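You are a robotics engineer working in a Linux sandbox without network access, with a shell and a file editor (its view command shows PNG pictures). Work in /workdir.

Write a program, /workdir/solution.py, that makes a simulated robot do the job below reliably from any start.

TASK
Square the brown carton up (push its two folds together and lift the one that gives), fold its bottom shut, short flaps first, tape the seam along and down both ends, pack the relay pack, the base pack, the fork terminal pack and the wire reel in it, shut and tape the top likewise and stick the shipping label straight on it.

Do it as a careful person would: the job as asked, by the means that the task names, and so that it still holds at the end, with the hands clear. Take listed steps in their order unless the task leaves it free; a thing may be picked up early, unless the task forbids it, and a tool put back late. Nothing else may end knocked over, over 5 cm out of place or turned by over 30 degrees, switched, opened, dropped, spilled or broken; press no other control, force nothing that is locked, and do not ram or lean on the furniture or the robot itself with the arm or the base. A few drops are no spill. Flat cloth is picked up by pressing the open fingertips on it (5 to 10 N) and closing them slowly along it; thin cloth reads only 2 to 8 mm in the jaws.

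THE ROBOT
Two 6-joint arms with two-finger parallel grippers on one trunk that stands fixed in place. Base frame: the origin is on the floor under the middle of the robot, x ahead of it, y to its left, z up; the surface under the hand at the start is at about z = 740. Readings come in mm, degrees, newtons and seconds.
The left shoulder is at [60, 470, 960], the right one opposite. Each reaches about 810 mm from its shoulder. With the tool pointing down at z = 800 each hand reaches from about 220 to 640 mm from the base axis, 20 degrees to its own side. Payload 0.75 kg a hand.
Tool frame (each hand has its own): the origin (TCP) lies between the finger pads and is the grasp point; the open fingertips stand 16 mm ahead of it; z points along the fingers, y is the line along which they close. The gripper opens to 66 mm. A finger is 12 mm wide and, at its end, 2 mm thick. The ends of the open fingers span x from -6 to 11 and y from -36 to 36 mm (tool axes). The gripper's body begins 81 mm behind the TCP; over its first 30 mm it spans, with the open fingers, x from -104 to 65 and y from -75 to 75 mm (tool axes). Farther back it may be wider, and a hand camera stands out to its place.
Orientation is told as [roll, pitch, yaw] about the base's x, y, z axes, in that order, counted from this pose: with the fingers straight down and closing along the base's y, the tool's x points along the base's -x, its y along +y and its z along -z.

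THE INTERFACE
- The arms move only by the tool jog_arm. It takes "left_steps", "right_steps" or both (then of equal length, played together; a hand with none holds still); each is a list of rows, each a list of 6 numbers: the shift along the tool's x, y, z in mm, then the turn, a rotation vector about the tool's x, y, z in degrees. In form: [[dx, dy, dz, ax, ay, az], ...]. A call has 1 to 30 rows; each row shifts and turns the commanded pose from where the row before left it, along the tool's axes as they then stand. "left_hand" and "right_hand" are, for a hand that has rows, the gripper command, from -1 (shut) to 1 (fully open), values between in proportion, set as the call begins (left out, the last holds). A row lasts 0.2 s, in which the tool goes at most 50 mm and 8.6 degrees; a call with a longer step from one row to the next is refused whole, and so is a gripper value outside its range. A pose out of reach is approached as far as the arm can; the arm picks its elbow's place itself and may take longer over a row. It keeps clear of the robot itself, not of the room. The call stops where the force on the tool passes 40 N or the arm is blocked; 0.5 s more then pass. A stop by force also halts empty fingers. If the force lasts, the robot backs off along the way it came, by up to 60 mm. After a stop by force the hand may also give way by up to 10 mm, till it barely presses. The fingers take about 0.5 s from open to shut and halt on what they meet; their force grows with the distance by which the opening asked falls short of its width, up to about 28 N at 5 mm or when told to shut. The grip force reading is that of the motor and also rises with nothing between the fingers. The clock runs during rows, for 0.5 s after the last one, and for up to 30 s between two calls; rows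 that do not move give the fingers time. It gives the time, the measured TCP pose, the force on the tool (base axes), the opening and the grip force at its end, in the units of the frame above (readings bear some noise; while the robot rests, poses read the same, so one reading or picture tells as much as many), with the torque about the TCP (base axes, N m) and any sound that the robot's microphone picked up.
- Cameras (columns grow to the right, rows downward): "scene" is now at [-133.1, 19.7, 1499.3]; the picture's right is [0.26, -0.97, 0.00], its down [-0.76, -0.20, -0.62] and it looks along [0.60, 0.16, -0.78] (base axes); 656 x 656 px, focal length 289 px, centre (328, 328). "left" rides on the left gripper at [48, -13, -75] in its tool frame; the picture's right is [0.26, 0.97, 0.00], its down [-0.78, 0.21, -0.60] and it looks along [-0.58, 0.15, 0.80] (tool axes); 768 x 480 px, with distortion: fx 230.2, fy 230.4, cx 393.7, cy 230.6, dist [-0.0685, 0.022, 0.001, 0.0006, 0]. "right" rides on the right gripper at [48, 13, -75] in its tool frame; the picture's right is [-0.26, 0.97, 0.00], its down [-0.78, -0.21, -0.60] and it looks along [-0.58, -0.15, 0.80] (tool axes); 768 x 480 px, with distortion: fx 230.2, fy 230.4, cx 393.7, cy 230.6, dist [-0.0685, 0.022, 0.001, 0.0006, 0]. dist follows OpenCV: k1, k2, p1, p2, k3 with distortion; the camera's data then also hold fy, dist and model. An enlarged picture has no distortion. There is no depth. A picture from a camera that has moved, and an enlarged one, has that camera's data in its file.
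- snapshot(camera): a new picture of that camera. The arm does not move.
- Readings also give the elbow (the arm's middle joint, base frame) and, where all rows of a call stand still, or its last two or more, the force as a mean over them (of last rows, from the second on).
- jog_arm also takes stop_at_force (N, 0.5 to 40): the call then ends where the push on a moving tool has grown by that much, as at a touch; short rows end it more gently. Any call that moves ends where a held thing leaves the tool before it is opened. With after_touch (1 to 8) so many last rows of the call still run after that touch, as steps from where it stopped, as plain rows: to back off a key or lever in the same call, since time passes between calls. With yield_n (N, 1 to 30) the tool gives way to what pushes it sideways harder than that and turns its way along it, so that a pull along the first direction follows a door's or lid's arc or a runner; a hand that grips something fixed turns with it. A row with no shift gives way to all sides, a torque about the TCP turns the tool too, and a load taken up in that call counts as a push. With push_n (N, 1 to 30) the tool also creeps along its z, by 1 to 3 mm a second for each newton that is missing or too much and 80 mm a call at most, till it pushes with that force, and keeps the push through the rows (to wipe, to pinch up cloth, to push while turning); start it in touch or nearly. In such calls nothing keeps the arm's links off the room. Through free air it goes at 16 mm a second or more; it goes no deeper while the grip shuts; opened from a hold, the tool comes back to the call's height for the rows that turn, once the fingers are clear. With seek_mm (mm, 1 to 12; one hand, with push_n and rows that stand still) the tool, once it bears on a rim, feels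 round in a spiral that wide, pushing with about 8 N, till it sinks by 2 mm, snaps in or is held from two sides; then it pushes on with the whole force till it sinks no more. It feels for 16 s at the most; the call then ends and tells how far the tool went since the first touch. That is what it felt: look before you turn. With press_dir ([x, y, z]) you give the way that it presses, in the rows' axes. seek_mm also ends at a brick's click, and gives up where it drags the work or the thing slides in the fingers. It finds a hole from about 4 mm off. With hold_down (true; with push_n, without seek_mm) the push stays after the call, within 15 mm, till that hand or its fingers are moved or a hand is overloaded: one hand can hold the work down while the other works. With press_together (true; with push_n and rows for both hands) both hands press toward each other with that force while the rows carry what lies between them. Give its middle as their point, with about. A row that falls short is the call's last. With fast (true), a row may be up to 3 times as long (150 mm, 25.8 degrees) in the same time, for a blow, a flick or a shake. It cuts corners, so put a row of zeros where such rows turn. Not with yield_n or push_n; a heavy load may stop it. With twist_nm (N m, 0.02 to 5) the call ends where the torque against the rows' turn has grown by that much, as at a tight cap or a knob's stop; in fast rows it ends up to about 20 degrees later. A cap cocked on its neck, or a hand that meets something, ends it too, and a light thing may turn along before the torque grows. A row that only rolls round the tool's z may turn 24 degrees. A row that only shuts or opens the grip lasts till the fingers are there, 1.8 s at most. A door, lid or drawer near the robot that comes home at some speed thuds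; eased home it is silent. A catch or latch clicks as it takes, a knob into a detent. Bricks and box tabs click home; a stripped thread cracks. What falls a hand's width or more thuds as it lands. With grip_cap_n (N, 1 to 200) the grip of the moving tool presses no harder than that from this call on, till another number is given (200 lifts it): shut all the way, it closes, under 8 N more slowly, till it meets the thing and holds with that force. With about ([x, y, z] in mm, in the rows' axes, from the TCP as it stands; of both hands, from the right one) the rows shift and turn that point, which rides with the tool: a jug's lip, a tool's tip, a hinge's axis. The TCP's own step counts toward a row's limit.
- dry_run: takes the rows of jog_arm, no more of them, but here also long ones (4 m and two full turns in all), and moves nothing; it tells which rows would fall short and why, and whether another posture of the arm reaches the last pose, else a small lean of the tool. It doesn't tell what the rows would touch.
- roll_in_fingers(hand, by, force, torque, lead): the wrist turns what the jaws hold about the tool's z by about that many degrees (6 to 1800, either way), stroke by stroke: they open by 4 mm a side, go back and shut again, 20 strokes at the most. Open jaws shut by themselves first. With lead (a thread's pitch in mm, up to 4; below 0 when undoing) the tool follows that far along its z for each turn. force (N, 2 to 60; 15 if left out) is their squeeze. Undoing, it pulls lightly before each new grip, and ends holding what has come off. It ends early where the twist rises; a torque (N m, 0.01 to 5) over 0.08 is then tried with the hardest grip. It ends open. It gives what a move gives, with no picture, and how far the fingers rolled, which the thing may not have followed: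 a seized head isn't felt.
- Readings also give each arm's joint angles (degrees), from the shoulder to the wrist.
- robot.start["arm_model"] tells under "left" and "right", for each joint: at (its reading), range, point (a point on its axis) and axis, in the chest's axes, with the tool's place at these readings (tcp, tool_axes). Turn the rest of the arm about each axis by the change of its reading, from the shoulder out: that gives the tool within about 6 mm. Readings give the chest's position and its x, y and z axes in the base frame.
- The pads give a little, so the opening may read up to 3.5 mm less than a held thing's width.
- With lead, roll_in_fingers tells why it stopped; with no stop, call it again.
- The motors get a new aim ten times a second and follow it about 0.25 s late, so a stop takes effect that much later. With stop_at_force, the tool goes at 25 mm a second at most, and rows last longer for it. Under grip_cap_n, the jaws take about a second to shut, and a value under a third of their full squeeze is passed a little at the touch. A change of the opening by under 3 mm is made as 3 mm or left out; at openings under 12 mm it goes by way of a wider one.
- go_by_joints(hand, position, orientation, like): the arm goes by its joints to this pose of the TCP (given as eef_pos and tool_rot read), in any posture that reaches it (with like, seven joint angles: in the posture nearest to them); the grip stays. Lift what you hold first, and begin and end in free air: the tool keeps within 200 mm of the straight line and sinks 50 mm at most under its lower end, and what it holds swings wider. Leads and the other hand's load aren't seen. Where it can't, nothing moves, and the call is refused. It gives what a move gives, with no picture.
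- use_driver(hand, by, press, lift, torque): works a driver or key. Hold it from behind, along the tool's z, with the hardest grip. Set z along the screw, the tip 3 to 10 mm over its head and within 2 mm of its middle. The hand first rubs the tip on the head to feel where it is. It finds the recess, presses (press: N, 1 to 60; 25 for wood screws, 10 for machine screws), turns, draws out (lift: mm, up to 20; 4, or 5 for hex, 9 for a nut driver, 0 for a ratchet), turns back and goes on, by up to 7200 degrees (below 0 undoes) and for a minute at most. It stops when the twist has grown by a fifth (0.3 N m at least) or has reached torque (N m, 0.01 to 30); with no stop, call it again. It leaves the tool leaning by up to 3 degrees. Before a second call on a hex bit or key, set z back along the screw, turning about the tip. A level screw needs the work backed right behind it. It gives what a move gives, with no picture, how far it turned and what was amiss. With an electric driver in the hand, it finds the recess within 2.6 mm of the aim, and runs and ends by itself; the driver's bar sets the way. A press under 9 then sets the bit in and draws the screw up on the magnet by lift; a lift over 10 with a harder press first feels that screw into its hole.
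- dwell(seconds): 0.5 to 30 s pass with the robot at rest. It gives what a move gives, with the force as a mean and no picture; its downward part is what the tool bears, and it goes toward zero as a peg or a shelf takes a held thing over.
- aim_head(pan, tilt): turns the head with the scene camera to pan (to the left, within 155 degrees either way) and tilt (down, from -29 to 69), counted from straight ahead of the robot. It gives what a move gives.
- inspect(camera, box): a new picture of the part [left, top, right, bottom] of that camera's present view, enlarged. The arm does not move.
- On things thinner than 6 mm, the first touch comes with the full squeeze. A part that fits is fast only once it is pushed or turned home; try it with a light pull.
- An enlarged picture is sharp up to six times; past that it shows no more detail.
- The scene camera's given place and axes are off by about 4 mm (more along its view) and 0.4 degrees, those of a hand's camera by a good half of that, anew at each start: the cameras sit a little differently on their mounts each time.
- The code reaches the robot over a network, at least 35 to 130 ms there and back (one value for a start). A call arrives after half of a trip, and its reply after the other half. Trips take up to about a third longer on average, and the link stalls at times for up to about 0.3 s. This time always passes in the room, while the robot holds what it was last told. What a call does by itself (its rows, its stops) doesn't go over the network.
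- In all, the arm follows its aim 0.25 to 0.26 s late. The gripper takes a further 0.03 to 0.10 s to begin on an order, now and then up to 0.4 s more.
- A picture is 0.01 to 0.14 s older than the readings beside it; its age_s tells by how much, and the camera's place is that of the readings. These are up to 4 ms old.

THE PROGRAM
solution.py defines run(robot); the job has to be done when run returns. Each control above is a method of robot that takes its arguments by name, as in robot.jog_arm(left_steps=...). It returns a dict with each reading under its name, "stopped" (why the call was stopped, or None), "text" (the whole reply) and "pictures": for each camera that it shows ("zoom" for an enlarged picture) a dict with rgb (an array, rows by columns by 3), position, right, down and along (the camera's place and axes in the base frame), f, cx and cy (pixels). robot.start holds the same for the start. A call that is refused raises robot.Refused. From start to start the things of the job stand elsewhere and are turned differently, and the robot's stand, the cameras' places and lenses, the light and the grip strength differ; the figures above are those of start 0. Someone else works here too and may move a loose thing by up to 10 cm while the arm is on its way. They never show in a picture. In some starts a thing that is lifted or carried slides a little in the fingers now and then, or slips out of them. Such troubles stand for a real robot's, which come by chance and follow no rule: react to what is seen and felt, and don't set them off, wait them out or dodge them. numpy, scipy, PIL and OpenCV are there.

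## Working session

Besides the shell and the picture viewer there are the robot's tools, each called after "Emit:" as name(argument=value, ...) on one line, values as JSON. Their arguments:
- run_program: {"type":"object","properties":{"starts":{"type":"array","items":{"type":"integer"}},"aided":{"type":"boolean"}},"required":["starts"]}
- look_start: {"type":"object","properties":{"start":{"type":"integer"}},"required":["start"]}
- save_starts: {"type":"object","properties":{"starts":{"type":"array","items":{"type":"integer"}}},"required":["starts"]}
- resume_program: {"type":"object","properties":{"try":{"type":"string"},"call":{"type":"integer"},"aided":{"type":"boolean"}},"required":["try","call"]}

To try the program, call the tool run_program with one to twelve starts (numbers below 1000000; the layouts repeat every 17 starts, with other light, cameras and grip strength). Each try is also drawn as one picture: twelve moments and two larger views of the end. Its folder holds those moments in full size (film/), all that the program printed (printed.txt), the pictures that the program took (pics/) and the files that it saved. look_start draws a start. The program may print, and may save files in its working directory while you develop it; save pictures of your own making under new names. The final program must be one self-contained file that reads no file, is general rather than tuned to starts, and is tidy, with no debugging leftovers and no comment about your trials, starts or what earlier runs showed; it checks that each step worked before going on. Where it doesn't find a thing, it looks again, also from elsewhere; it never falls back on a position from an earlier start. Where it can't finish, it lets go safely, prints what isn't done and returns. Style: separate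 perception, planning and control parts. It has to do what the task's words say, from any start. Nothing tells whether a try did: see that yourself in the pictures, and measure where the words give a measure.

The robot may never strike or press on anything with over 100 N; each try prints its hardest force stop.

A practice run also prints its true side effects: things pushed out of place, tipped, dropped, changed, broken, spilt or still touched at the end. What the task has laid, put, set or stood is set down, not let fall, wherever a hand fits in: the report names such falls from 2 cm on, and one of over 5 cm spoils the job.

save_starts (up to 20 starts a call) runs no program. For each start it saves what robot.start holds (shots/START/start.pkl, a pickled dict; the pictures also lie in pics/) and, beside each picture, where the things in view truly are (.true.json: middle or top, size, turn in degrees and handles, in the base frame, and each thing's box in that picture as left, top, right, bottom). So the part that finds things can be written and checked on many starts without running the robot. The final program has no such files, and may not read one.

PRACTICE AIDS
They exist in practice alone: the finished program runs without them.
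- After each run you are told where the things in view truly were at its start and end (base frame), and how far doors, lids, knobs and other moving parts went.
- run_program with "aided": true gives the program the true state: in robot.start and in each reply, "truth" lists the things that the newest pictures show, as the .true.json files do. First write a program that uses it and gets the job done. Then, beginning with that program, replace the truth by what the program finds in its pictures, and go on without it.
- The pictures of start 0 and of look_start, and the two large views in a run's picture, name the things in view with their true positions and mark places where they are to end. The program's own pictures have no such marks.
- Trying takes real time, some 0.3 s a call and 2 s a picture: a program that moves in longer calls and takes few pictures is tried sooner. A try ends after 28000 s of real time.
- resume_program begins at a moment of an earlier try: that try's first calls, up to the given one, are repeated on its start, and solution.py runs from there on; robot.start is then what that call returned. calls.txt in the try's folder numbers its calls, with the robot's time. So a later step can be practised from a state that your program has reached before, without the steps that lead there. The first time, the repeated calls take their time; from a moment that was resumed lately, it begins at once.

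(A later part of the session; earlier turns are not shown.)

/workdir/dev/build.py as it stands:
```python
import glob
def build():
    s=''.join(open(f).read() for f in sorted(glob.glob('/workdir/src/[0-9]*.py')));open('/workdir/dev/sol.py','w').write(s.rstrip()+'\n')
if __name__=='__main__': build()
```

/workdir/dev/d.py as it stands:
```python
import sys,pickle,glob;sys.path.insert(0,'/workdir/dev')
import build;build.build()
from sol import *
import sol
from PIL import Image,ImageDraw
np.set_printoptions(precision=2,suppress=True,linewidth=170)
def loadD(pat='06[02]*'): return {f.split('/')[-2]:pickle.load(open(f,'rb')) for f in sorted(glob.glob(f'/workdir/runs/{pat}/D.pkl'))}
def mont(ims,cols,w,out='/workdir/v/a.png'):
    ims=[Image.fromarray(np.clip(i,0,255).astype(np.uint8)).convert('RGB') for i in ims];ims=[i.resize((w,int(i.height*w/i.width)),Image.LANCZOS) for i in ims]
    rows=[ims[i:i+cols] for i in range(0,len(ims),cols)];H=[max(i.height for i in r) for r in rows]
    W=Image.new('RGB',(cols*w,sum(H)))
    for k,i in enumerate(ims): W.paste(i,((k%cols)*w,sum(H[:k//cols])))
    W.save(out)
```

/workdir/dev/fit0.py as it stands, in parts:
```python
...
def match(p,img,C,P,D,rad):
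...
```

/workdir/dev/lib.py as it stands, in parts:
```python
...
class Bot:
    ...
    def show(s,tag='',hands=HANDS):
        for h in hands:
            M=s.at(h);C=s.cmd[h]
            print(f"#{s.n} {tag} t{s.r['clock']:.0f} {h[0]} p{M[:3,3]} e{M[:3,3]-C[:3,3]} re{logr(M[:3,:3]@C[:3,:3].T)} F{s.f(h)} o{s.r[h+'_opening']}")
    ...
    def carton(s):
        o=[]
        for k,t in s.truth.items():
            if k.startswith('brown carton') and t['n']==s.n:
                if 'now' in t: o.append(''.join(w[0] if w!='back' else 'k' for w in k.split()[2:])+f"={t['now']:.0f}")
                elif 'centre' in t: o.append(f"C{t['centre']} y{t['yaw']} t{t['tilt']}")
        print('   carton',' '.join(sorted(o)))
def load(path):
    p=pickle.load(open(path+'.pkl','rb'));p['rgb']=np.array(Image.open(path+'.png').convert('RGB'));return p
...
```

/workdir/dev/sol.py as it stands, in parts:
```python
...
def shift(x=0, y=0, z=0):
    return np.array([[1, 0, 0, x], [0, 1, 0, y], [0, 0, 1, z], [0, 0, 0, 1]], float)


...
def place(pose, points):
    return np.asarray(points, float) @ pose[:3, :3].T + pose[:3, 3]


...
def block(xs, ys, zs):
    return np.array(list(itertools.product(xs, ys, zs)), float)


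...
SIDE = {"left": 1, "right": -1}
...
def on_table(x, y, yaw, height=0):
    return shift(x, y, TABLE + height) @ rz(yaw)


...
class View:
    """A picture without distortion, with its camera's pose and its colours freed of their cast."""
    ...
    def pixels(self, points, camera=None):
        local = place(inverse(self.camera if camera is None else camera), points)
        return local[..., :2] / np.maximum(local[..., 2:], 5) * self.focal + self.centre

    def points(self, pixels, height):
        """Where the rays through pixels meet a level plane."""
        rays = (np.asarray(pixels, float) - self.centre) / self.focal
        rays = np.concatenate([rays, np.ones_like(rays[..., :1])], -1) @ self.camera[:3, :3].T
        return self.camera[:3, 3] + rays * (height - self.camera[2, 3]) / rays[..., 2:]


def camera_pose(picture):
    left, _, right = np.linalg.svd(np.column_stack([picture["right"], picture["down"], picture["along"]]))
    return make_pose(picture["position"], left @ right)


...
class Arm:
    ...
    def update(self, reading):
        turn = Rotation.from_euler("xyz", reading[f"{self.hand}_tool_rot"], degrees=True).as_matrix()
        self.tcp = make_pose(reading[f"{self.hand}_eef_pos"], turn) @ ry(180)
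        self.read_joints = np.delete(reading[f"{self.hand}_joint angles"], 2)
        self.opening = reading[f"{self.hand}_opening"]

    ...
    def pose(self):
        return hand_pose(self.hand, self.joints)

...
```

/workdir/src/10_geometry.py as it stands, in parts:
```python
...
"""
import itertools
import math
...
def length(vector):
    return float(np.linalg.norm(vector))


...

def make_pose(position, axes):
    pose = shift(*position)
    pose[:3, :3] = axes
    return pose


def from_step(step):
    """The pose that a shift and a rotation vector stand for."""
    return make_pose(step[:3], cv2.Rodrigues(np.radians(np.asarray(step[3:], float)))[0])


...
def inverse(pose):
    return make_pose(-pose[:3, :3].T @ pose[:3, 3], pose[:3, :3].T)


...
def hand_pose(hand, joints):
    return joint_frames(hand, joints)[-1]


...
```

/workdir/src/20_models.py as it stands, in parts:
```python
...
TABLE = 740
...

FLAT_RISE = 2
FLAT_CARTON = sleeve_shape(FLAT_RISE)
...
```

View /workdir/v/a.png

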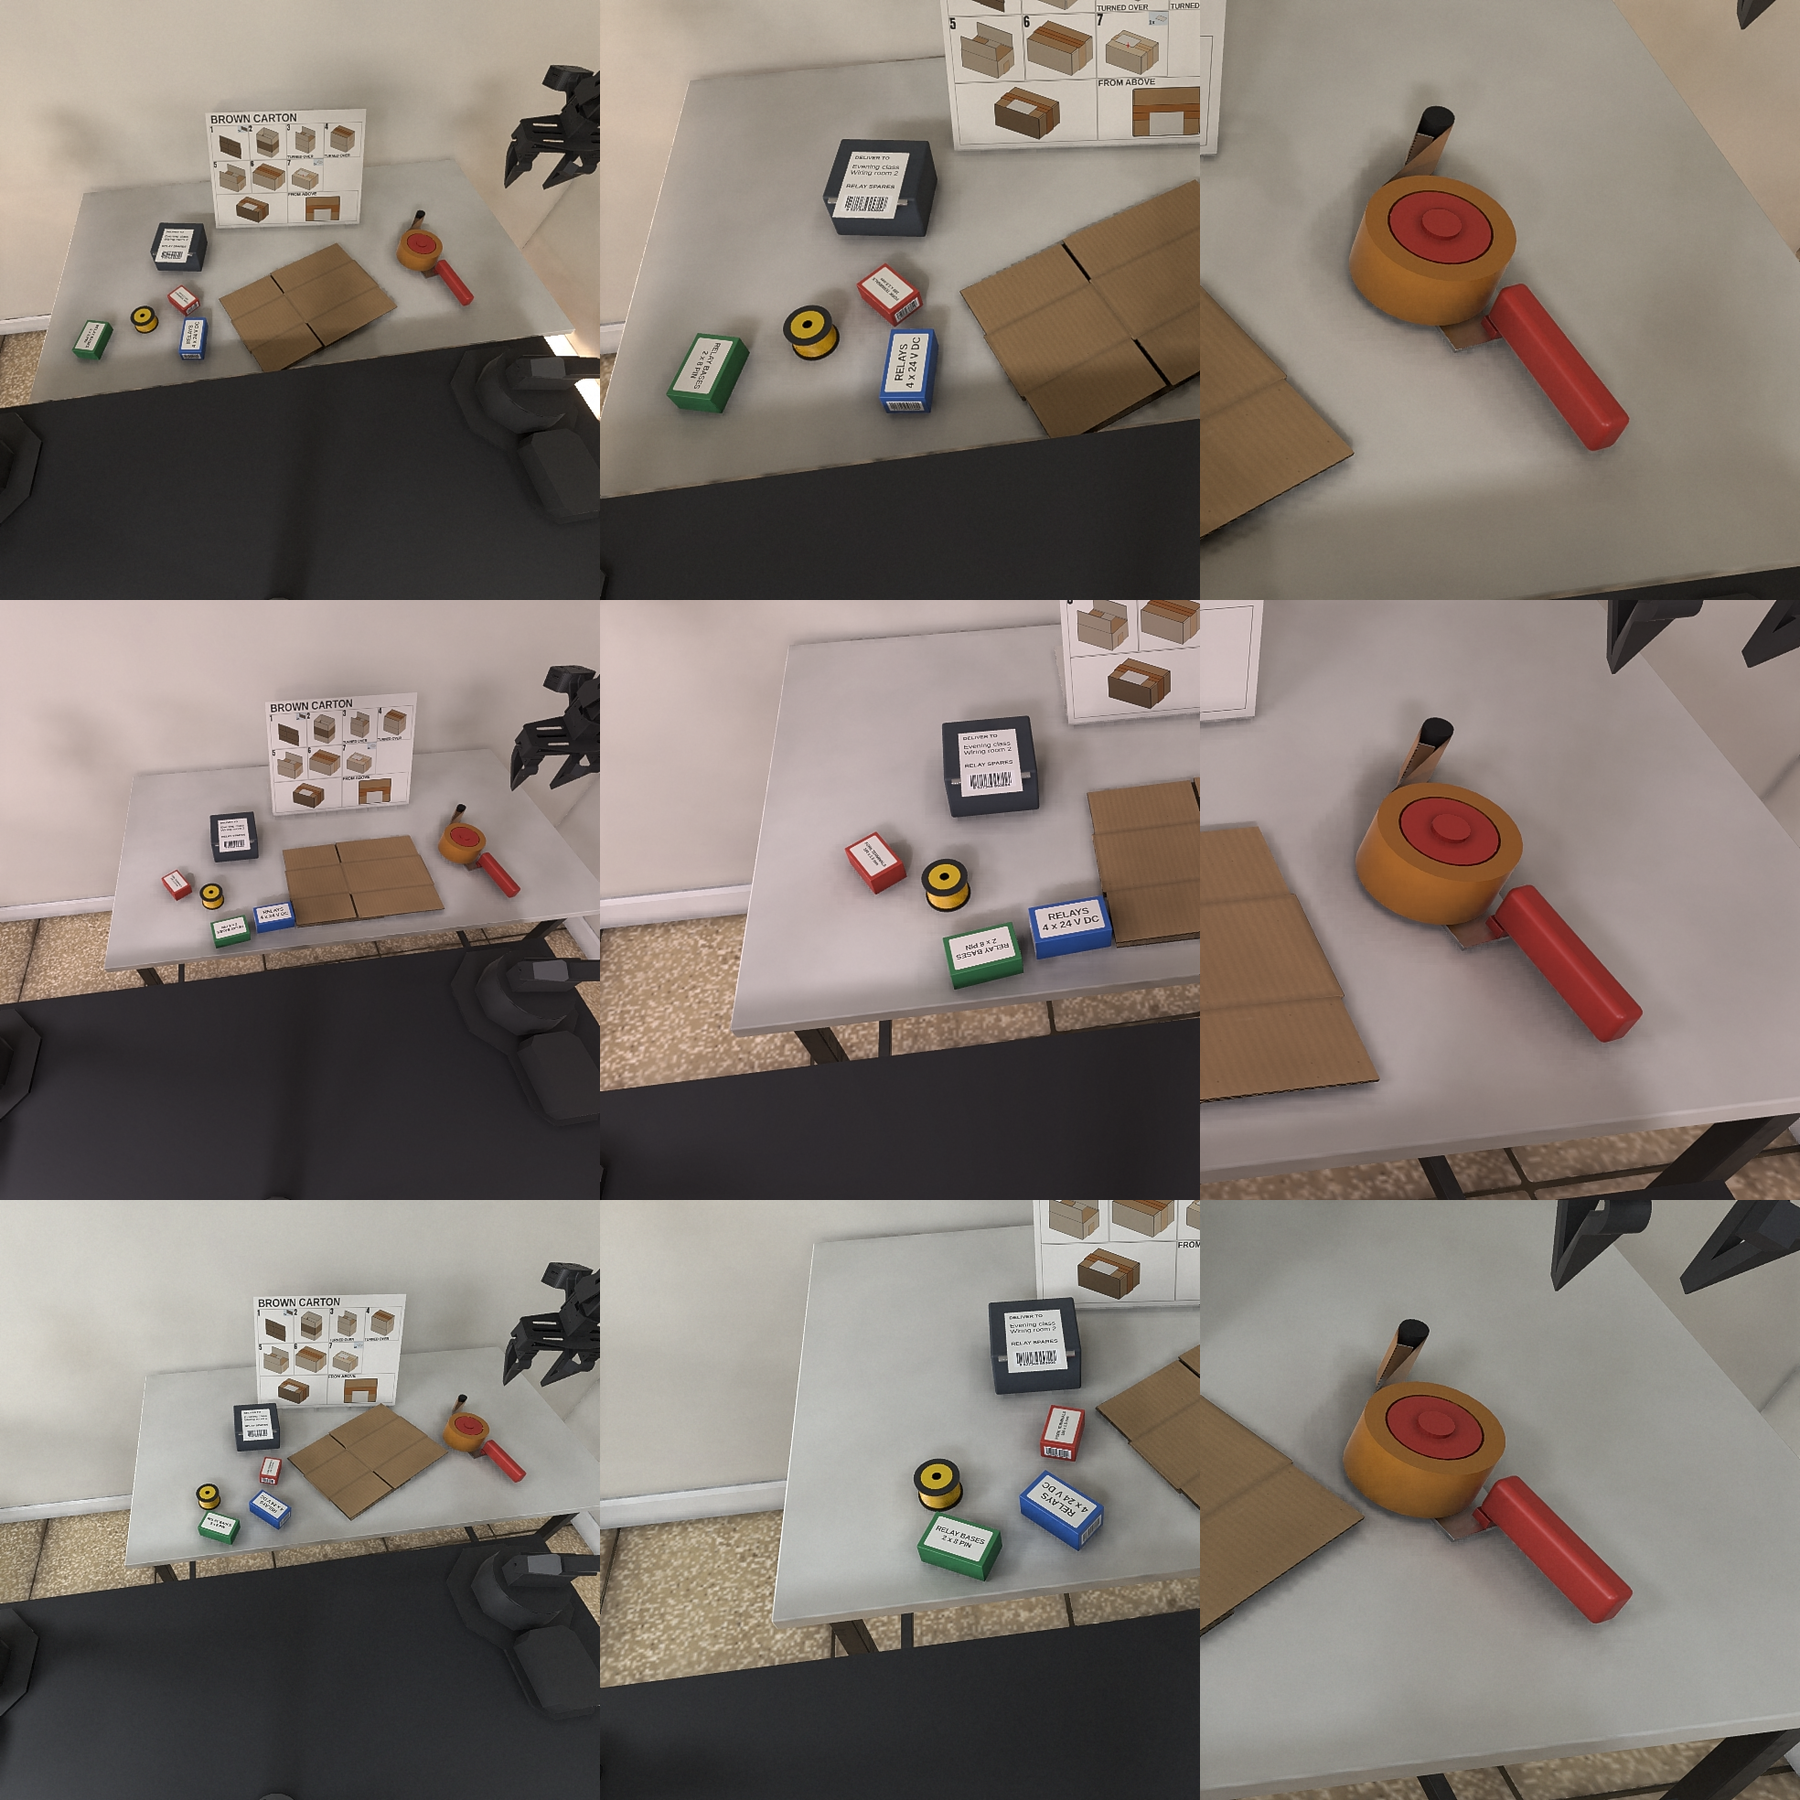

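```bash
cd /workdir/dev && python3 - <<'E'
from d import *
import json
rows={}
for s in range(17):
    st=pickle.load(open(f'/workdir/shots/{s}/start.pkl','rb'));p=st['pictures']['scene'];v=View(p,camera_pose(p))
    tr=json.load(open(glob.glob(f'/workdir/shots/{s}/pics/*scene*.true.json')[0]))
    tr={t['name']:t for t in (tr if isinstance(tr,list) else tr['things'])}
    im=v.rgb.astype(float)+2
    def samp(P):
        u=np.round(v.pixels(P)).astype(int).clip(0,655);return im[u[:,1],u[:,0]]
    tb=samp(block(range(300,600,10),range(-700,250,10),(740,)));tb=tb[tb.min(1)>np.percentile(tb.min(1),60)];cast=np.median(tb,0)
    def st_(n,c):
        c=c/cast;c=c[c.max(1)>.28] if n not in('plate','feeder') else c
        if len(c): rows.setdefault(n,[]).append(np.percentile(np.c_[np.log(c[:,0]/c[:,1]),np.log(c[:,2]/c[:,1]),c.max(1)],[25,50,75],axis=0)[1])
    print(s,cast,end='; ')
    t=tr['brown carton'];st_('carton',samp(place(on_table(*t['centre'][:2],t['yaw']+90),block(range(-100,100,10),range(-240,100,10),(10,)))))
    st_('plate',samp(block(range(0,150,10),range(-200,200,10),(833,))))
    st_('nearshadow',samp(block(range(270,290,5),range(-200,200,10),(740,))))
    st_('floor',samp(block(range(500,700,10),range(900,1200,10),(0,))))
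    st_('wall',samp(block((1000,),range(400,700,10),(900,1000))))
    for n,(a,b,h) in {'relay pack':(50,90,38),'base pack':(52,82,34),'fork terminal pack':(46,66,30),'wire reel':(20,20,36),'label feeder':(110,100,75)}.items():
        if n in tr:
            t=tr[n];c=samp(place(on_table(*t['centre'][:2],t['yaw']),block(np.linspace(-a/2,a/2,9),np.linspace(-b/2,b/2,9),np.linspace(0,h,5))));k=c/cast;sat=np.log(k.max(1)/k.min(1))
            st_(n.split()[-1] if 'feeder' in n else n,c[sat>np.percentile(sat,70)])
print()
for n,r in rows.items(): r=np.array(r);print(n,len(r),'min',r.min(0),'med',np.median(r,0),'max',r.max(0))
print({k:v for k,v in tr['relay pack'].items()},tr['label feeder'],tr['shipping label'])
DD=loadD('062*')
mont([v.rgb for D in list(DD.values())[:2] for h in SIDE for q,v in D[h]],4,450)
E
```

```text
0 [151. 143. 133.]; 1 [149. 131. 123.]; 2 [170. 156. 156.]; 3 [194. 183. 169.]; 4 [168. 160. 154.]; 5 [137. 129. 125.]; 6 [150. 144. 141.]; Traceback (most recent call last):
  File "<stdin>", line 16, in <module>
KeyError: 'brown carton'
```

View /workdir/v/a.png

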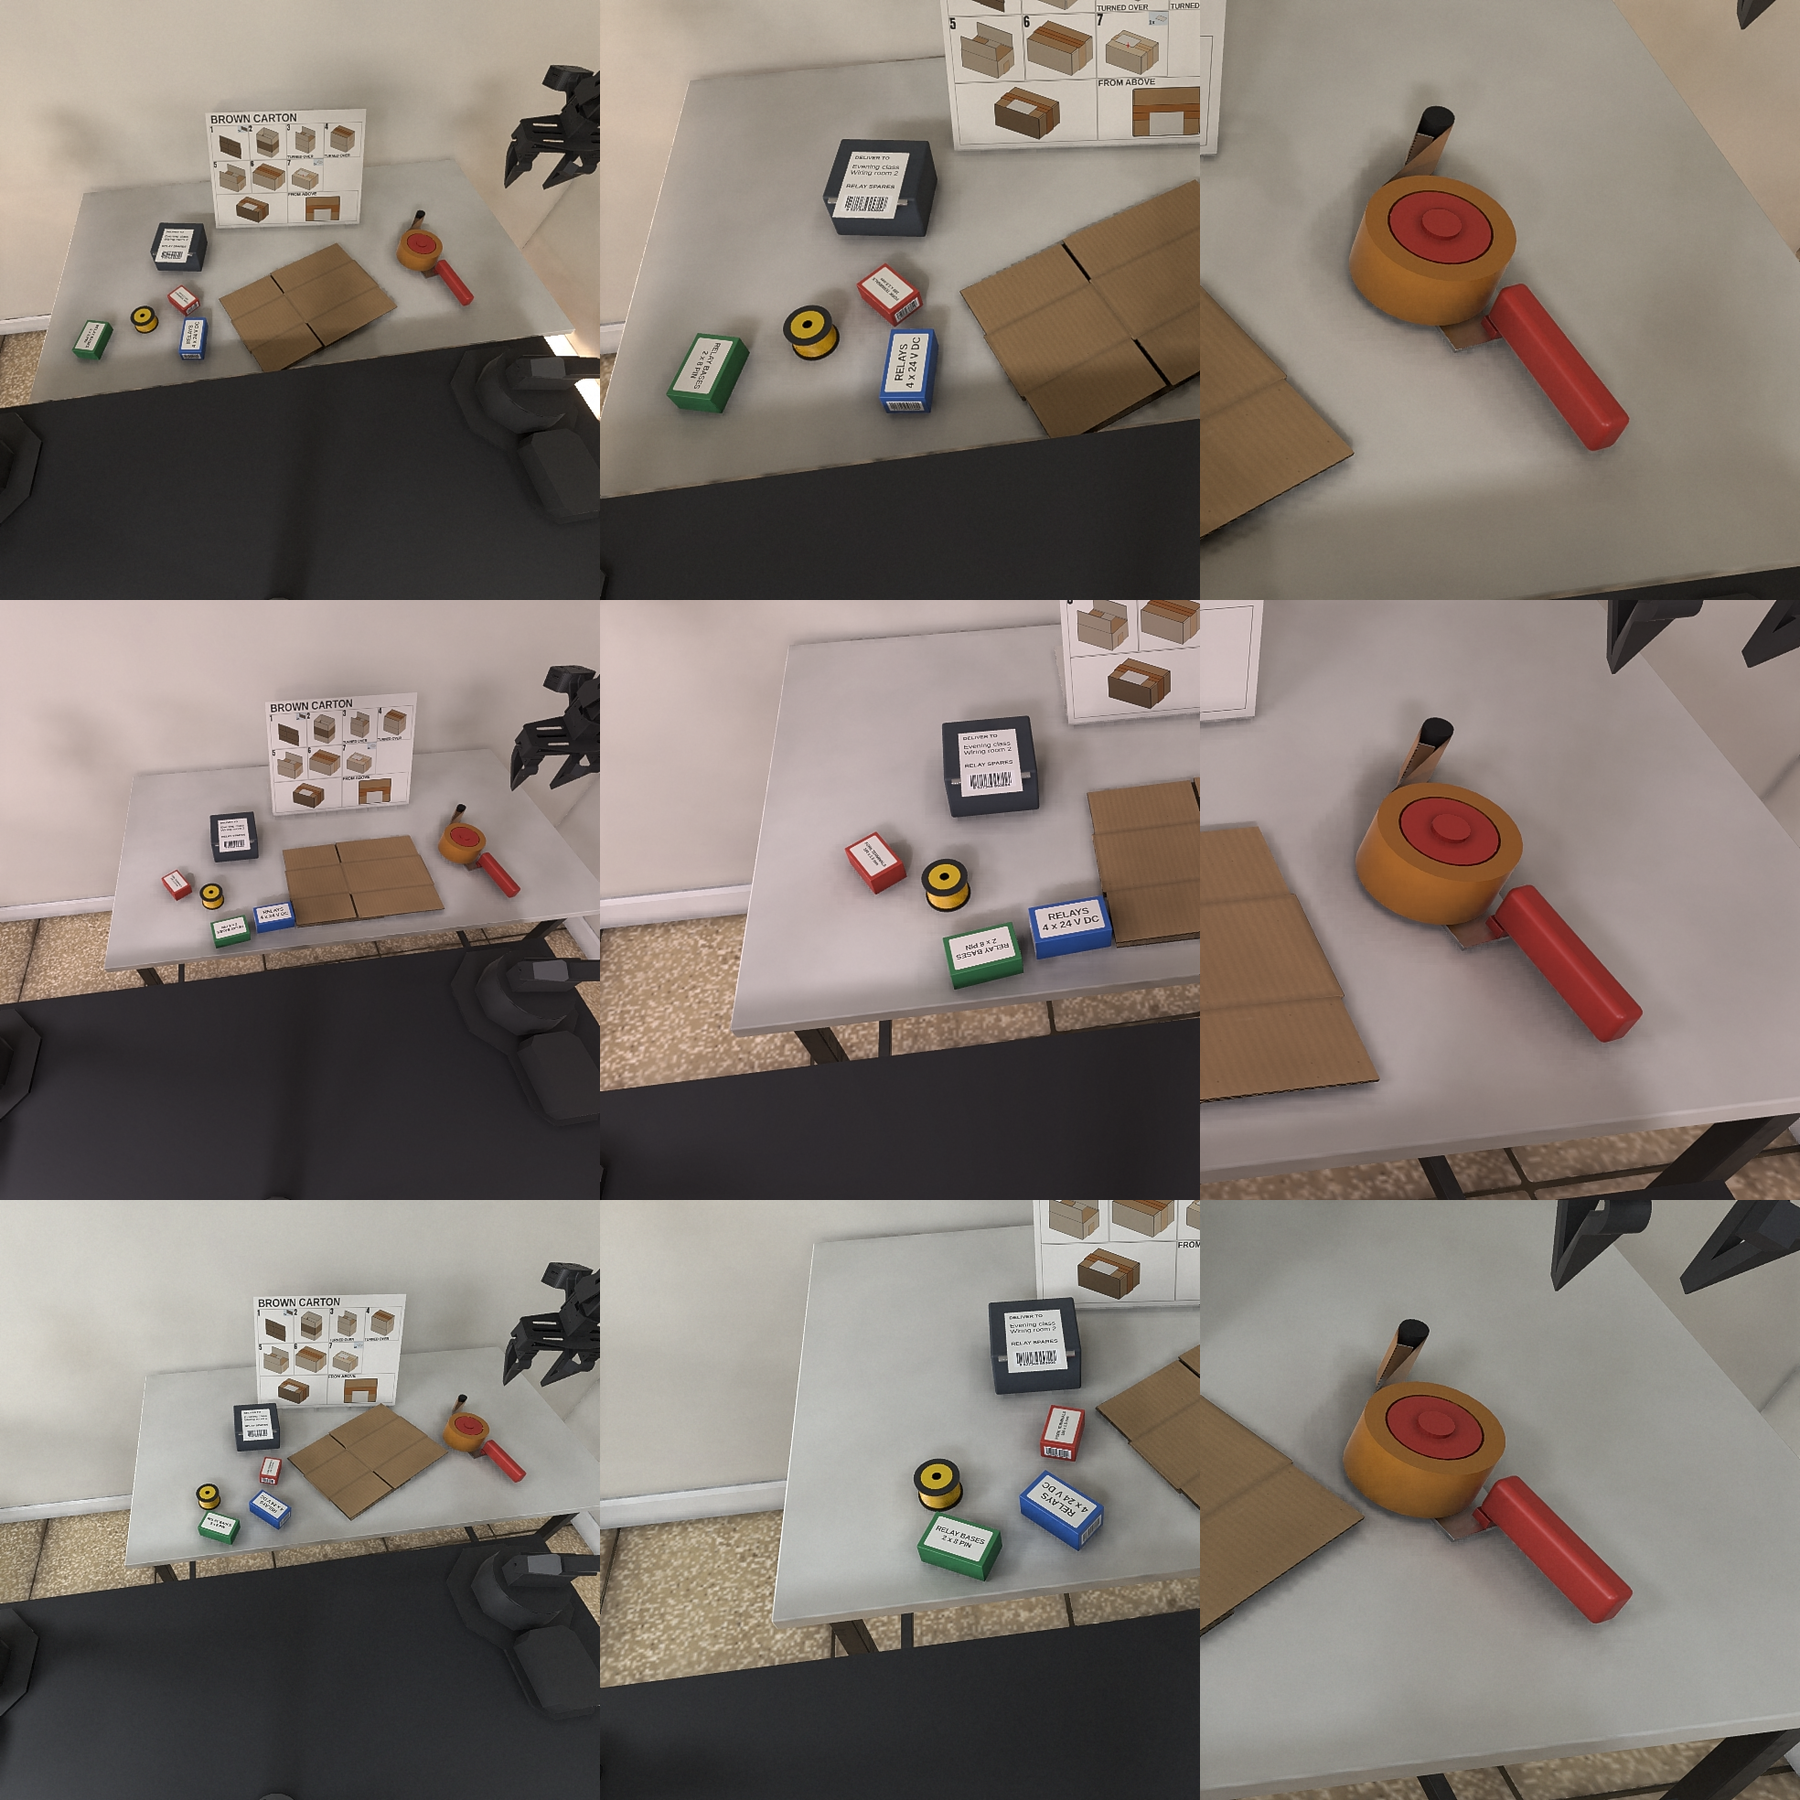

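```bash
cd /workdir/dev && cat >> d.py <<'E'
import os,json
if os.path.exists('/workdir/v/a.png'): os.remove('/workdir/v/a.png')
def shot_truth(s):
    T={}
    for f in glob.glob(f'/workdir/shots/{s}/pics/*.true.json'):
        tr=json.load(open(f));T.update({t['name']:t for t in (tr if isinstance(tr,list) else tr['things'])})
    return T
def true_flat(T):
    t=T['brown carton inside'];return on_table(*t['top'][:2],t['yaw']+90)@shift(44.5)
E
python3 - <<'E'
from d import *
rows={}
for s in range(17):
    st=pickle.load(open(f'/workdir/shots/{s}/start.pkl','rb'));p=st['pictures']['scene'];v=View(p,camera_pose(p))
    tr=shot_truth(s)
    im=v.rgb.astype(float)+2
    def samp(P):
        u=np.round(v.pixels(P)).astype(int).clip(0,655);return im[u[:,1],u[:,0]]
    tb=samp(block(range(300,600,10),range(-700,250,10),(740,)));tb=tb[tb.min(1)>np.percentile(tb.min(1),60)];cast=np.median(tb,0)
    def st_(n,c):
        c=c/cast;c=c[c.max(1)>.28] if n not in('plate','feeder') else c
        if len(c): rows.setdefault(n,[]).append(np.percentile(np.c_[np.log(c[:,0]/c[:,1]),np.log(c[:,2]/c[:,1]),c.max(1)],[25,50,75],axis=0)[1])
    st_('carton',samp(place(true_flat(tr),block(range(-100,100,10),range(-240,100,10),(10,)))))
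    st_('plate',samp(block(range(0,150,10),range(-200,200,10),(833,))))
    st_('nearshadow',samp(block(range(270,290,5),range(-200,200,10),(740,))))
    st_('floor',samp(block(range(500,700,10),range(900,1200,10),(0,))))
    st_('wall',samp(block((1000,),range(400,700,10),(900,1000))))
    for n,(a,b,h) in {'relay pack':(50,90,38),'base pack':(52,82,34),'fork terminal pack':(46,66,30),'wire reel':(20,20,36),'label feeder':(110,100,75)}.items():
        if n in tr:
            t=tr[n];c=samp(place(on_table(*t['centre'][:2],t['yaw']),block(np.linspace(-a/2,a/2,9),np.linspace(-b/2,b/2,9),np.linspace(0,h,5))));k=c/cast;sat=np.log(k.max(1)/k.min(1))
            st_(n.split()[-1] if 'feeder' in n else n,c[sat>np.percentile(sat,70)])
for n,r in rows.items(): r=np.array(r);print(n,len(r),'min',r.min(0),'med',np.median(r,0),'max',r.max(0))
print(tr['relay pack'],tr['label feeder'],tr['shipping label'])
DD=loadD('062*')
mont([v.rgb for D in list(DD.values())[:1] for h in SIDE for q,v in D[h]],4,400)
E
```

```text
carton 17 min [ 0.19 -0.3   0.66] med [ 0.2  -0.29  0.72] max [ 0.21 -0.27  0.77]
plate 17 min [-0.04  0.05  0.26] med [-0.01  0.07  0.27] max [-0.    0.09  0.29]
nearshadow 17 min [-0.01 -0.2   0.6 ] med [ 0.01 -0.01  0.76] max [0.16 0.01 0.9 ]
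floor 17 min [ 0.07 -0.18  0.76] med [ 0.09 -0.15  0.87] max [ 0.12 -0.12  1.29]
wall 17 min [-0.   -0.03  1.14] med [ 0.01 -0.02  1.24] max [0.02 0.01 1.41]
relay pack 17 min [-0.59  0.28  0.58] med [-0.39  0.52  0.71] max [-0.14  0.62  0.86]
base pack 17 min [-0.68 -0.4   0.39] med [-0.55 -0.33  0.57] max [-0.13 -0.1   0.74]
fork terminal pack 17 min [ 0.27 -0.1   0.64] med [ 0.76 -0.06  0.72] max [ 0.94 -0.    0.84]
wire reel 17 min [ 0.16 -3.12  0.35] med [ 0.29 -2.26  0.48] max [ 0.38 -1.34  1.21]
feeder 15 min [-0.08  0.09  0.23] med [-0.06  0.1   0.37] max [-0.01  0.14  0.42]
{'name': 'relay pack', 'centre': [304.0, 82.0, 759.0], 'size': [50.0, 90.0, 38.0], 'yaw': -95.0, 'tilt': 0, 'foot_top_z': [740.0, 778.0]} {'name': 'label feeder', 'centre': [540.0, 19.0, 777.0], 'size': [120.0, 118.0, 75.0], 'yaw': -89.0, 'tilt': 0, 'foot_top_z': [740.0, 815.0]} {'name': 'shipping label', 'centre': [514.0, 19.0, 815.0], 'size': [76.0, 114.0, 0.0], 'yaw': -89.0, 'tilt': 0, 'foot_top_z': [814.0, 816.0]}
```

View /workdir/v/a.png

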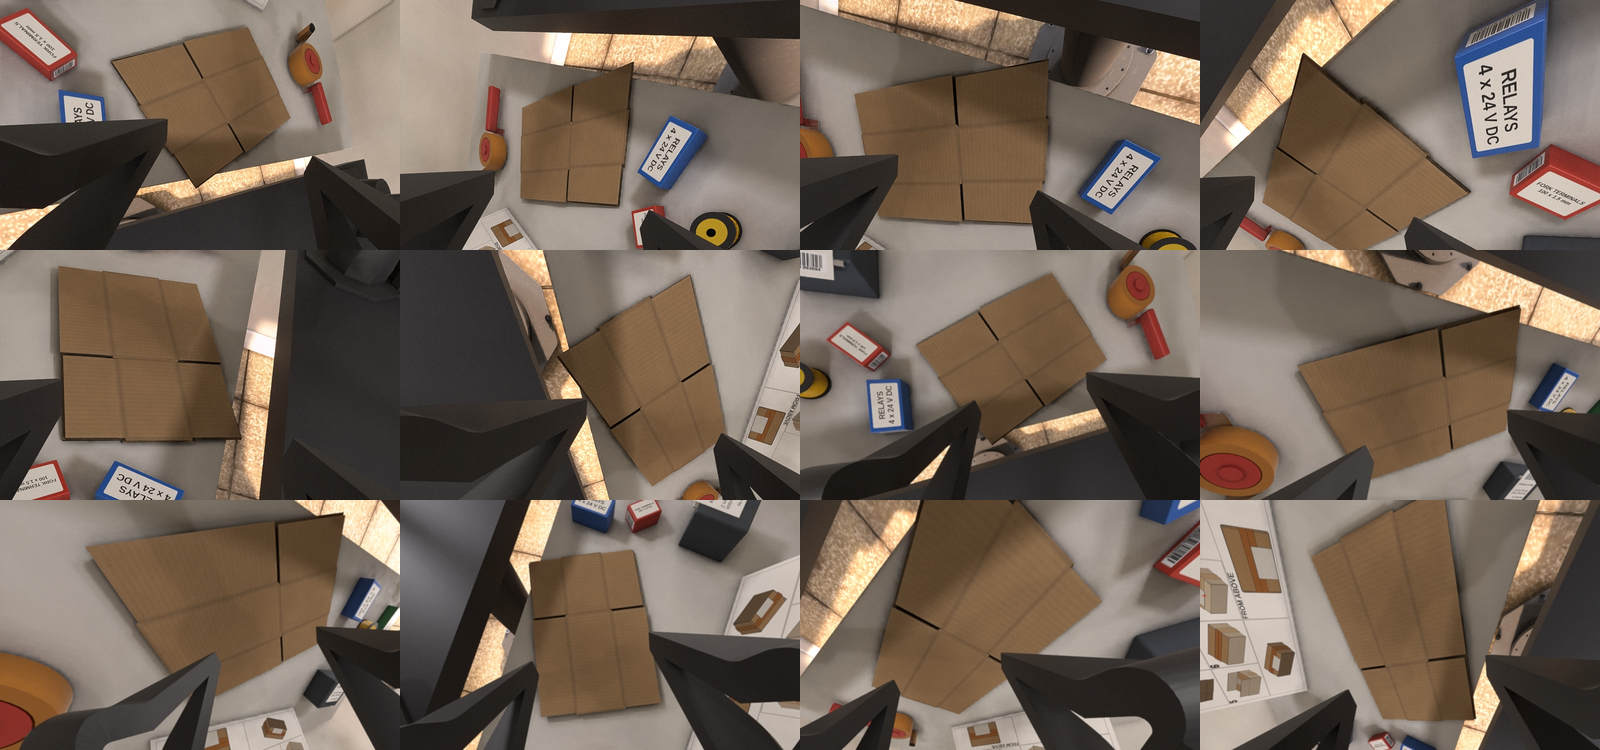

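```bash
cd /workdir && cat > src/30_perception.py <<'E'
# ----------------------------------------------------------------------------------------------
# Perception: pictures, colours and outlines
# ----------------------------------------------------------------------------------------------

Layer = namedtuple("Layer", "evidence polygons")
Outline = namedtuple("Outline", "body first second share normals")
Fit = namedtuple("Fit", "values seen agreement")
HIDDEN = 0.15


def ramp(values, zero, one):
    return np.clip((values - zero) / (one - zero), 0, 1)


def camera_pose(picture):
    left, _, right = np.linalg.svd(np.column_stack([picture["right"], picture["down"], picture["along"]]))
    return make_pose(picture["position"], left @ right)


def sample(image, pixels, outside=0):
    return cv2.remap(image, np.float32(pixels), None, cv2.INTER_LINEAR, borderValue=outside)


class View:
    """A picture with its camera's pose. `cast` is the colour in which that camera shows the grey table."""

    def __init__(self, picture, camera, cast=None):
        self.camera = camera
        self.focal = picture["f"]
        self.centre = np.array([picture["cx"], picture["cy"]]) - 0.5
        self.rgb = np.asarray(picture["rgb"])
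        self.cast = self.table_colour() if cast is None else cast

    def table_colour(self):
        grid = block(range(300, 600, 10), range(-600, 260, 10), (TABLE,))
        colours = sample(self.rgb, self.pixels(grid)[None])[0]
        return np.median(colours[colours.min(1) >= np.percentile(colours.min(1), 65)], axis=0)

    def pixels(self, points, camera=None):
        local = place(inverse(self.camera if camera is None else camera), points)
        return local[..., :2] / np.maximum(local[..., 2:], 5) * self.focal + self.centre

    def points(self, pixels, height):
        """Where the rays through pixels meet a level plane."""
        rays = (np.asarray(pixels, float) - self.centre) / self.focal
        rays = np.concatenate([rays, np.ones_like(rays[..., :1])], -1) @ self.camera[:3, :3].T
        return self.camera[:3, 3] + rays * (height - self.camera[2, 3]) / rays[..., 2:]

    @functools.cached_property
    def colours(self):
        """For each colour, how surely each pixel has it, from 0 to 1."""
        red, green, blue = np.moveaxis(np.float32((cv2.GaussianBlur(self.rgb, (0, 0), 0.8) + 3.0) / self.cast), -1, 0)
        light = np.maximum.reduce([red, green, blue])
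        warm, cold = np.log(red / green), np.log(blue / green)
        vivid = np.log(light / np.minimum.reduce([red, green, blue]))
        return {
            "card": (ramp(warm - cold, 0.2, 0.36) * ramp(warm, 0.02, 0.1) * ramp(warm, 0.6, 0.5)
                     * ramp(cold, -0.06, -0.14) * ramp(cold, -1.0, -0.8) * ramp(light, 1.5, 1.3)),
            "red": ramp(warm + 0.6 * cold, 0.22, 0.42) * ramp(warm, 0.2, 0.4),
            "orange": ramp(warm - cold, 0.6, 0.8) * ramp(warm, 0.25, 0.32),
            "yellow": ramp(cold, -0.5, -0.9) * ramp(warm, 0.42, 0.34) * ramp(warm, -0.1, 0),
            "green": ramp(warm, -0.12, -0.3) * ramp(cold, 0, -0.12),
            "blue": ramp(cold - warm, 0.3, 0.55) * ramp(cold, 0.1, 0.2),
            "white": ramp(light, 0.55, 0.85) * ramp(vivid, 0.34, 0.2),
            "dark": ramp(light, 0.5, 0.36) * ramp(vivid, 0.7, 0.5),
            "grey": ramp(light, 0.4, 0.5) * ramp(light, 1.45, 1.3) * ramp(vivid, 0.18, 0.12),
        }

    def evidence(self, *wanted, hiding=("dark",)):
        """1 where a pixel has a wanted colour, about 0 where it has one that may hide them, else -1."""
        shown = np.maximum.reduce([self.colours[name] for name in wanted])
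        hidden = np.maximum.reduce([shown * 0] + [self.colours[name] for name in hiding])
        return shown + (1 - shown) * ((1 + HIDDEN) * hidden - 1)


def silhouette(polygons, size):
    mask = np.zeros(size, np.float32)
    for corners in np.clip(polygons, -20000, 20000):
        cv2.fillConvexPoly(mask, cv2.convexHull(np.int32(corners * 16)), 1, shift=4)
    return mask


def outline_points(outline, polygons):
    first, second = polygons[outline.body, outline.first], polygons[outline.body, outline.second]
    return first + (second - first) * outline.share[:, None]


def trace(polygons, size, spacing=6):
    """Points along the joint outline of projected convex bodies, as places on their edges."""
    rows = []
    for body, corners in enumerate(polygons):
        hull = cv2.convexHull(np.float32(corners), returnPoints=False).ravel()
        for first, second in zip(hull, np.roll(hull, -1)):
            edge = corners[second] - corners[first]
            count = min(150, int(length(edge) / spacing + 0.6))
            rows += [(body, first, second, (k + 0.5) / count, *(edge[::-1] * (1, -1) / length(edge)))
                     for k in range(count)]
    rows = np.reshape(rows or [(0, 0, 0, 0, 1, 0)], (-1, 6))
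    outline = Outline(*rows[:, :3].T.astype(int), rows[:, 3], rows[:, 4:])
    beyond = outline_points(outline, polygons) + outline.normals * np.reshape((2.5, 7), (2, 1, 1))
    free = sample(silhouette(polygons, size), beyond, outside=1).max(0) < 0.5
    return Outline(*(part[free] for part in outline))


def profiles(evidence, outline, points, reach):
    """The evidence along each normal of an outline, from inside to outside."""
    if not len(points):
        return np.zeros((0, 2 * reach + 1))
    return sample(evidence, points[:, None] + outline.normals[:, None] * np.arange(-reach, reach + 1)[:, None])


def find_edges(evidence, outline, points, reach):
    """How far out from each outline point the thing's edge is seen, and whether it is seen at all."""
    wide = 8
    sums = np.pad(np.cumsum(profiles(evidence, outline, points, reach + wide), 1), ((0, 0), (1, 0)))
    middle = np.arange(wide, sums.shape[1] - wide)
    steps = [(2 * sums[:, middle] - sums[:, middle - width] - sums[:, middle + width]) / width for width in (wide, 3)]
    offsets = middle - reach - wide - 0.5
    score = steps[0] + steps[1] - 0.5 * np.abs(offsets) / (reach + 5)
    rows, best = np.arange(len(points)), np.clip(score.argmax(1), 1, len(middle) - 2)
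    before, peak, after = (score[rows, best + k] for k in (-1, 0, 1))
    fraction = np.clip((after - before) / np.maximum(4 * peak - 2 * before - 2 * after, 1e-3), -0.5, 0.5)
    return offsets[best] + fraction, steps[0][rows, best] > 1.35


def judge(layers, values):
    """The share of the outlines that the pictures confirm, of all and of those that they show."""
    confirmed = refuted = total = 0
    for evidence, polygons in layers:
        outline = trace(polygons(values), evidence.shape)
        across = profiles(evidence, outline, outline_points(outline, polygons(values)), 6)
        inner, outer = across[:, :3].mean(1), across[:, -3:].mean(1)
        confirmed += np.sum((inner > 0.4) & (outer < -0.4))
        refuted += np.sum((inner < -0.4) | (outer > 0.5))
        total += len(inner)
    return Fit(values, confirmed / max(total, 1), confirmed / max(confirmed + refuted, 1))


def fit_outlines(layers, guess, spread, reaches=(30, 20, 12, 8, 5, 5), noise=4.0):
    """Adjusts values, each held near its guess by its spread, until the outlines lie on the edges seen."""
    guess, spread = np.asarray(guess, float), np.asarray(spread, float)
    scaled = np.zeros(len(guess))
    for reach in reaches:
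        values = guess + scaled * spread
        slopes, gaps = [], []
        for evidence, polygons in layers:
            outline = trace(polygons(values), evidence.shape)
            points = outline_points(outline, polygons(values))
            offsets, seen = find_edges(evidence, outline, points, reach)
            moves = [outline_points(outline, polygons(values + nudge)) - points for nudge in np.diag(spread / 100)]
            slopes.append((np.array(moves) * outline.normals).sum(2).T[seen] * 100)
            gaps.append(offsets[seen])
        slopes, gaps = np.vstack(slopes), np.concatenate(gaps)
        change = np.zeros(len(guess))
        for tolerance in reach / np.array([1, 2, 3, 4, 4]):
            weights = 1 / (1 + ((gaps - slopes @ change) / tolerance) ** 2) / noise ** 2
            change = np.linalg.solve(slopes.T * weights @ slopes + np.eye(len(guess)),
                                     slopes.T * weights @ gaps - scaled)
        scaled += change
    return judge(layers, guess + scaled * spread)


def slide_to_match(view, evidence, shape, spot, within):
    """Slides a shape over the table to where it covers the most evidence; gives that amount and the place."""
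    scale = 4
    small = cv2.resize(evidence, None, fx=1 / scale, fy=1 / scale, interpolation=cv2.INTER_AREA)
    spot = np.array(spot, float)
    for reach in (within, within / 4 + 10, 8):
        bodies = place(on_table(*spot), shape)
        middle = bodies.mean((0, 1))
        margin = math.ceil(reach * view.focal / length(middle - view.camera[:3, 3]) / scale)
        mask = silhouette((view.pixels(bodies) + 0.5) / scale - 0.5, small.shape)
        _, score, _, best = cv2.minMaxLoc(cv2.matchTemplate(np.pad(small, margin), mask, cv2.TM_CCORR))
        spot[:2] += (view.points(view.pixels(middle) + (np.array(best) - margin) * scale, middle[2]) - middle)[:2]
    return score, spot


def best_match(view, evidence, shape, spots, within):
    return max((slide_to_match(view, evidence, shape, spot, within) for spot in spots), key=lambda match: match[0])[1]


def fit_on_table(view, evidence, shape, spot):
    layer = Layer(evidence, lambda values: view.pixels(place(on_table(*values), shape)))
    return fit_outlines([layer], spot, (30, 30, 30))


def calibrate(scene, spot, sightings, mounts):
    """The errors of the joints' readings and of the cameras' mounts, from many views of the flat carton."""
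    def corrected(values):
        parts = dict(zip(("scene", "left", "right"), np.reshape(values[3:21], (3, 6))))
        return ({name: mounts[name] @ from_step(step) for name, step in parts.items()},
                dict(zip(SIDE, np.reshape(values[21:], (2, 6)))))

    def polygons(view, name, joints, values):
        true_mounts, offsets = corrected(values)
        carrier = hand_pose(name, joints + offsets[name]) if name in SIDE else np.eye(4)
        return view.pixels(place(on_table(*values[:3]), FLAT_CARTON), carrier @ true_mounts[name])

    layers = [Layer(view.evidence("card", hiding=MAY_HIDE_CARD), functools.partial(polygons, view, name, joints))
              for name, joints, view in [("scene", None, scene), *sightings]]
    spread = np.repeat((20, 4, 0.4, 1.8, 0.25, 1.8, 0.25, 0.6, 2.5, 0.6, 2.5), 3)
    fit = fit_outlines(layers, np.r_[spot, np.zeros(30)], spread, reaches=(90, 60, 40, 25, 15, 8, 5, 5))
    return fit, *corrected(fit.values)


E
sed -i 's/^import itertools/import functools\nimport itertools/' src/10_geometry.py
sed -i 's/^FLAT_RISE = 2/MAY_HIDE_CARD = ("dark", "blue", "green", "red")\nFLAT_RISE = 2/' src/20_models.py
cat >> dev/d.py <<'E'
def overlay(view,polys,col=(0,255,0),im=None):
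    im=np.ascontiguousarray(view.rgb).copy() if im is None else im
    o=trace(polys,im.shape[:2],4)
    for p in outline_points(o,polys): cv2.circle(im,(int(p[0]*16),int(p[1]*16)),10,col,-1,cv2.LINE_AA,4)
    return im
def ev_im(e): return np.repeat(((e+1)*127)[...,None],3,2)
def fixcast(D,name):
    s=int(name.split('start')[1]);st=pickle.load(open(f'/workdir/shots/{s}/start.pkl','rb'))['pictures']
    c={n:View(st[n],camera_pose(st[n])).cast for n in st}
    for k,v in D.items():
        if isinstance(v,View): v.cast=c['scene']
    for h in SIDE:
        for q,v in D[h]: v.cast=c[h]
E
cd dev && python3 - <<'E'
from d import *
import time
DD=loadD();ims=[]
for n,D in DD.items():
    fixcast(D,n);T=true_flat(D['truth']);t=D['truth']['brown carton']
    t0=time.time();v=D['wide'];sp=best_match(v,v.evidence('card'),FLAT_CARTON,[(420,-150,a) for a in range(-80,90,10)],400)
    v=D['flat'];f=fit_on_table(v,v.evidence('card',hiding=MAY_HIDE_CARD),FLAT_CARTON,sp);t1=time.time()
    S=[(h,q,w) for h in SIDE for q,w in D[h]]
    fit,m,off=calibrate(v,f.values,S,D['mounts'])
    print(n,t['centre'],t['yaw']+90,sp,f,fit.values[:3],fit[1:],t1-t0,time.time()-t1);print(fit.values[3:].reshape(5,6))
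    if not ims:
        B=place(on_table(*fit.values[:3]),FLAT_CARTON)
        ims=[overlay(w,w.pixels(B,hand_pose(h,q+off[h])@m[h])) for h,q,w in S[::4]]+[overlay(v,v.pixels(B,m['scene']))[100:510],ev_im(S[0][2].evidence('card'))]
mont(ims,2,900)
E
```

```text
060_start10 [475.0, -16.0, 742.0] -6.0 [488.06  -9.64 -10.  ] Fit(values=array([476.75, -10.25,  -6.61]), seen=np.float64(0.961139896373057), agreement=np.float64(1.0)) [469.71 -20.22  -6.41] (np.float64(0.49011423550087874), np.float64(0.7089291388624086)) 0.20339298248291016 1.6169188022613525
[[ 2.99  0.23 -2.52 -0.24  0.45 -0.16]
 [-0.68  0.04  0.1   0.   -0.15  0.  ]
 [-0.66  2.12  2.31  0.08 -0.25 -0.2 ]
 [ 0.72  0.95  1.23  5.19 -1.26 -8.2 ]
 [-0.52 -0.02  0.28  0.26  1.78 -2.17]]
062_start0 [361.0, -85.0, 742.0] 23.0 [359.43 -81.07  20.  ] Fit(values=array([357.36, -82.11,  22.71]), seen=np.float64(0.8421052631578947), agreement=np.float64(1.0)) [364.72 -88.58  21.71] (np.float64(0.8721448467966574), np.float64(0.9726623174899037)) 0.17668652534484863 1.3214209079742432
[[ 1.85 -3.78  4.77  0.16  0.27  0.69]
 [ 3.11 -0.1   2.38 -0.02  0.09 -0.05]
 [-0.77  0.9   1.79  0.01  0.01  0.02]
 [ 1.32  0.45 -0.59 -1.15 -3.36  4.26]
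 [-1.56 -0.24  0.44  2.54 -0.02 -0.84]]
062_start2 [450.0, -225.0, 742.0] 0.0 [ 446.14 -224.09    0.  ] Fit(values=array([ 448.79, -225.65,   -0.44]), seen=np.float64(0.9171597633136095), agreement=np.float64(1.0)) [ 452.77 -230.22   -0.58] (np.float64(0.86892177589852), np.float64(0.9862872814535482)) 0.1950981616973877 1.3339943885803223
[[ 2.03 -5.49  6.09 -0.1   0.15  0.09]
 [ 1.57 -1.16  2.07  0.2   0.17  0.06]
 [ 0.64 -1.3   1.25  0.09 -0.17 -0.18]
 [ 2.02  0.73 -0.48 -2.78 -4.58  2.87]
 [-0.4  -0.04  0.16 -0.69 -0.21 -2.82]]
062_start8 [481.0, -288.0, 742.0] 29.0 [ 492.43 -288.82   30.  ] Fit(values=array([ 486.74, -281.11,   28.86]), seen=np.float64(0.9965277777777778), agreement=np.float64(1.0)) [ 484.69 -279.66   29.03] (np.float64(0.9318915429309231), np.float64(0.9769881556683587)) 0.193833589553833 1.3229146003723145
[[-1.54  0.32  2.33 -0.1   0.09 -0.18]
 [ 0.46 -0.28 -0.15  0.02 -0.02 -0.02]
 [ 0.18 -1.15  6.65 -0.11  0.07  0.04]
 [ 0.31 -0.05  0.22 -2.74  0.98 -0.16]
 [-0.06  0.28 -0.61  3.   -0.52 -1.17]]
```

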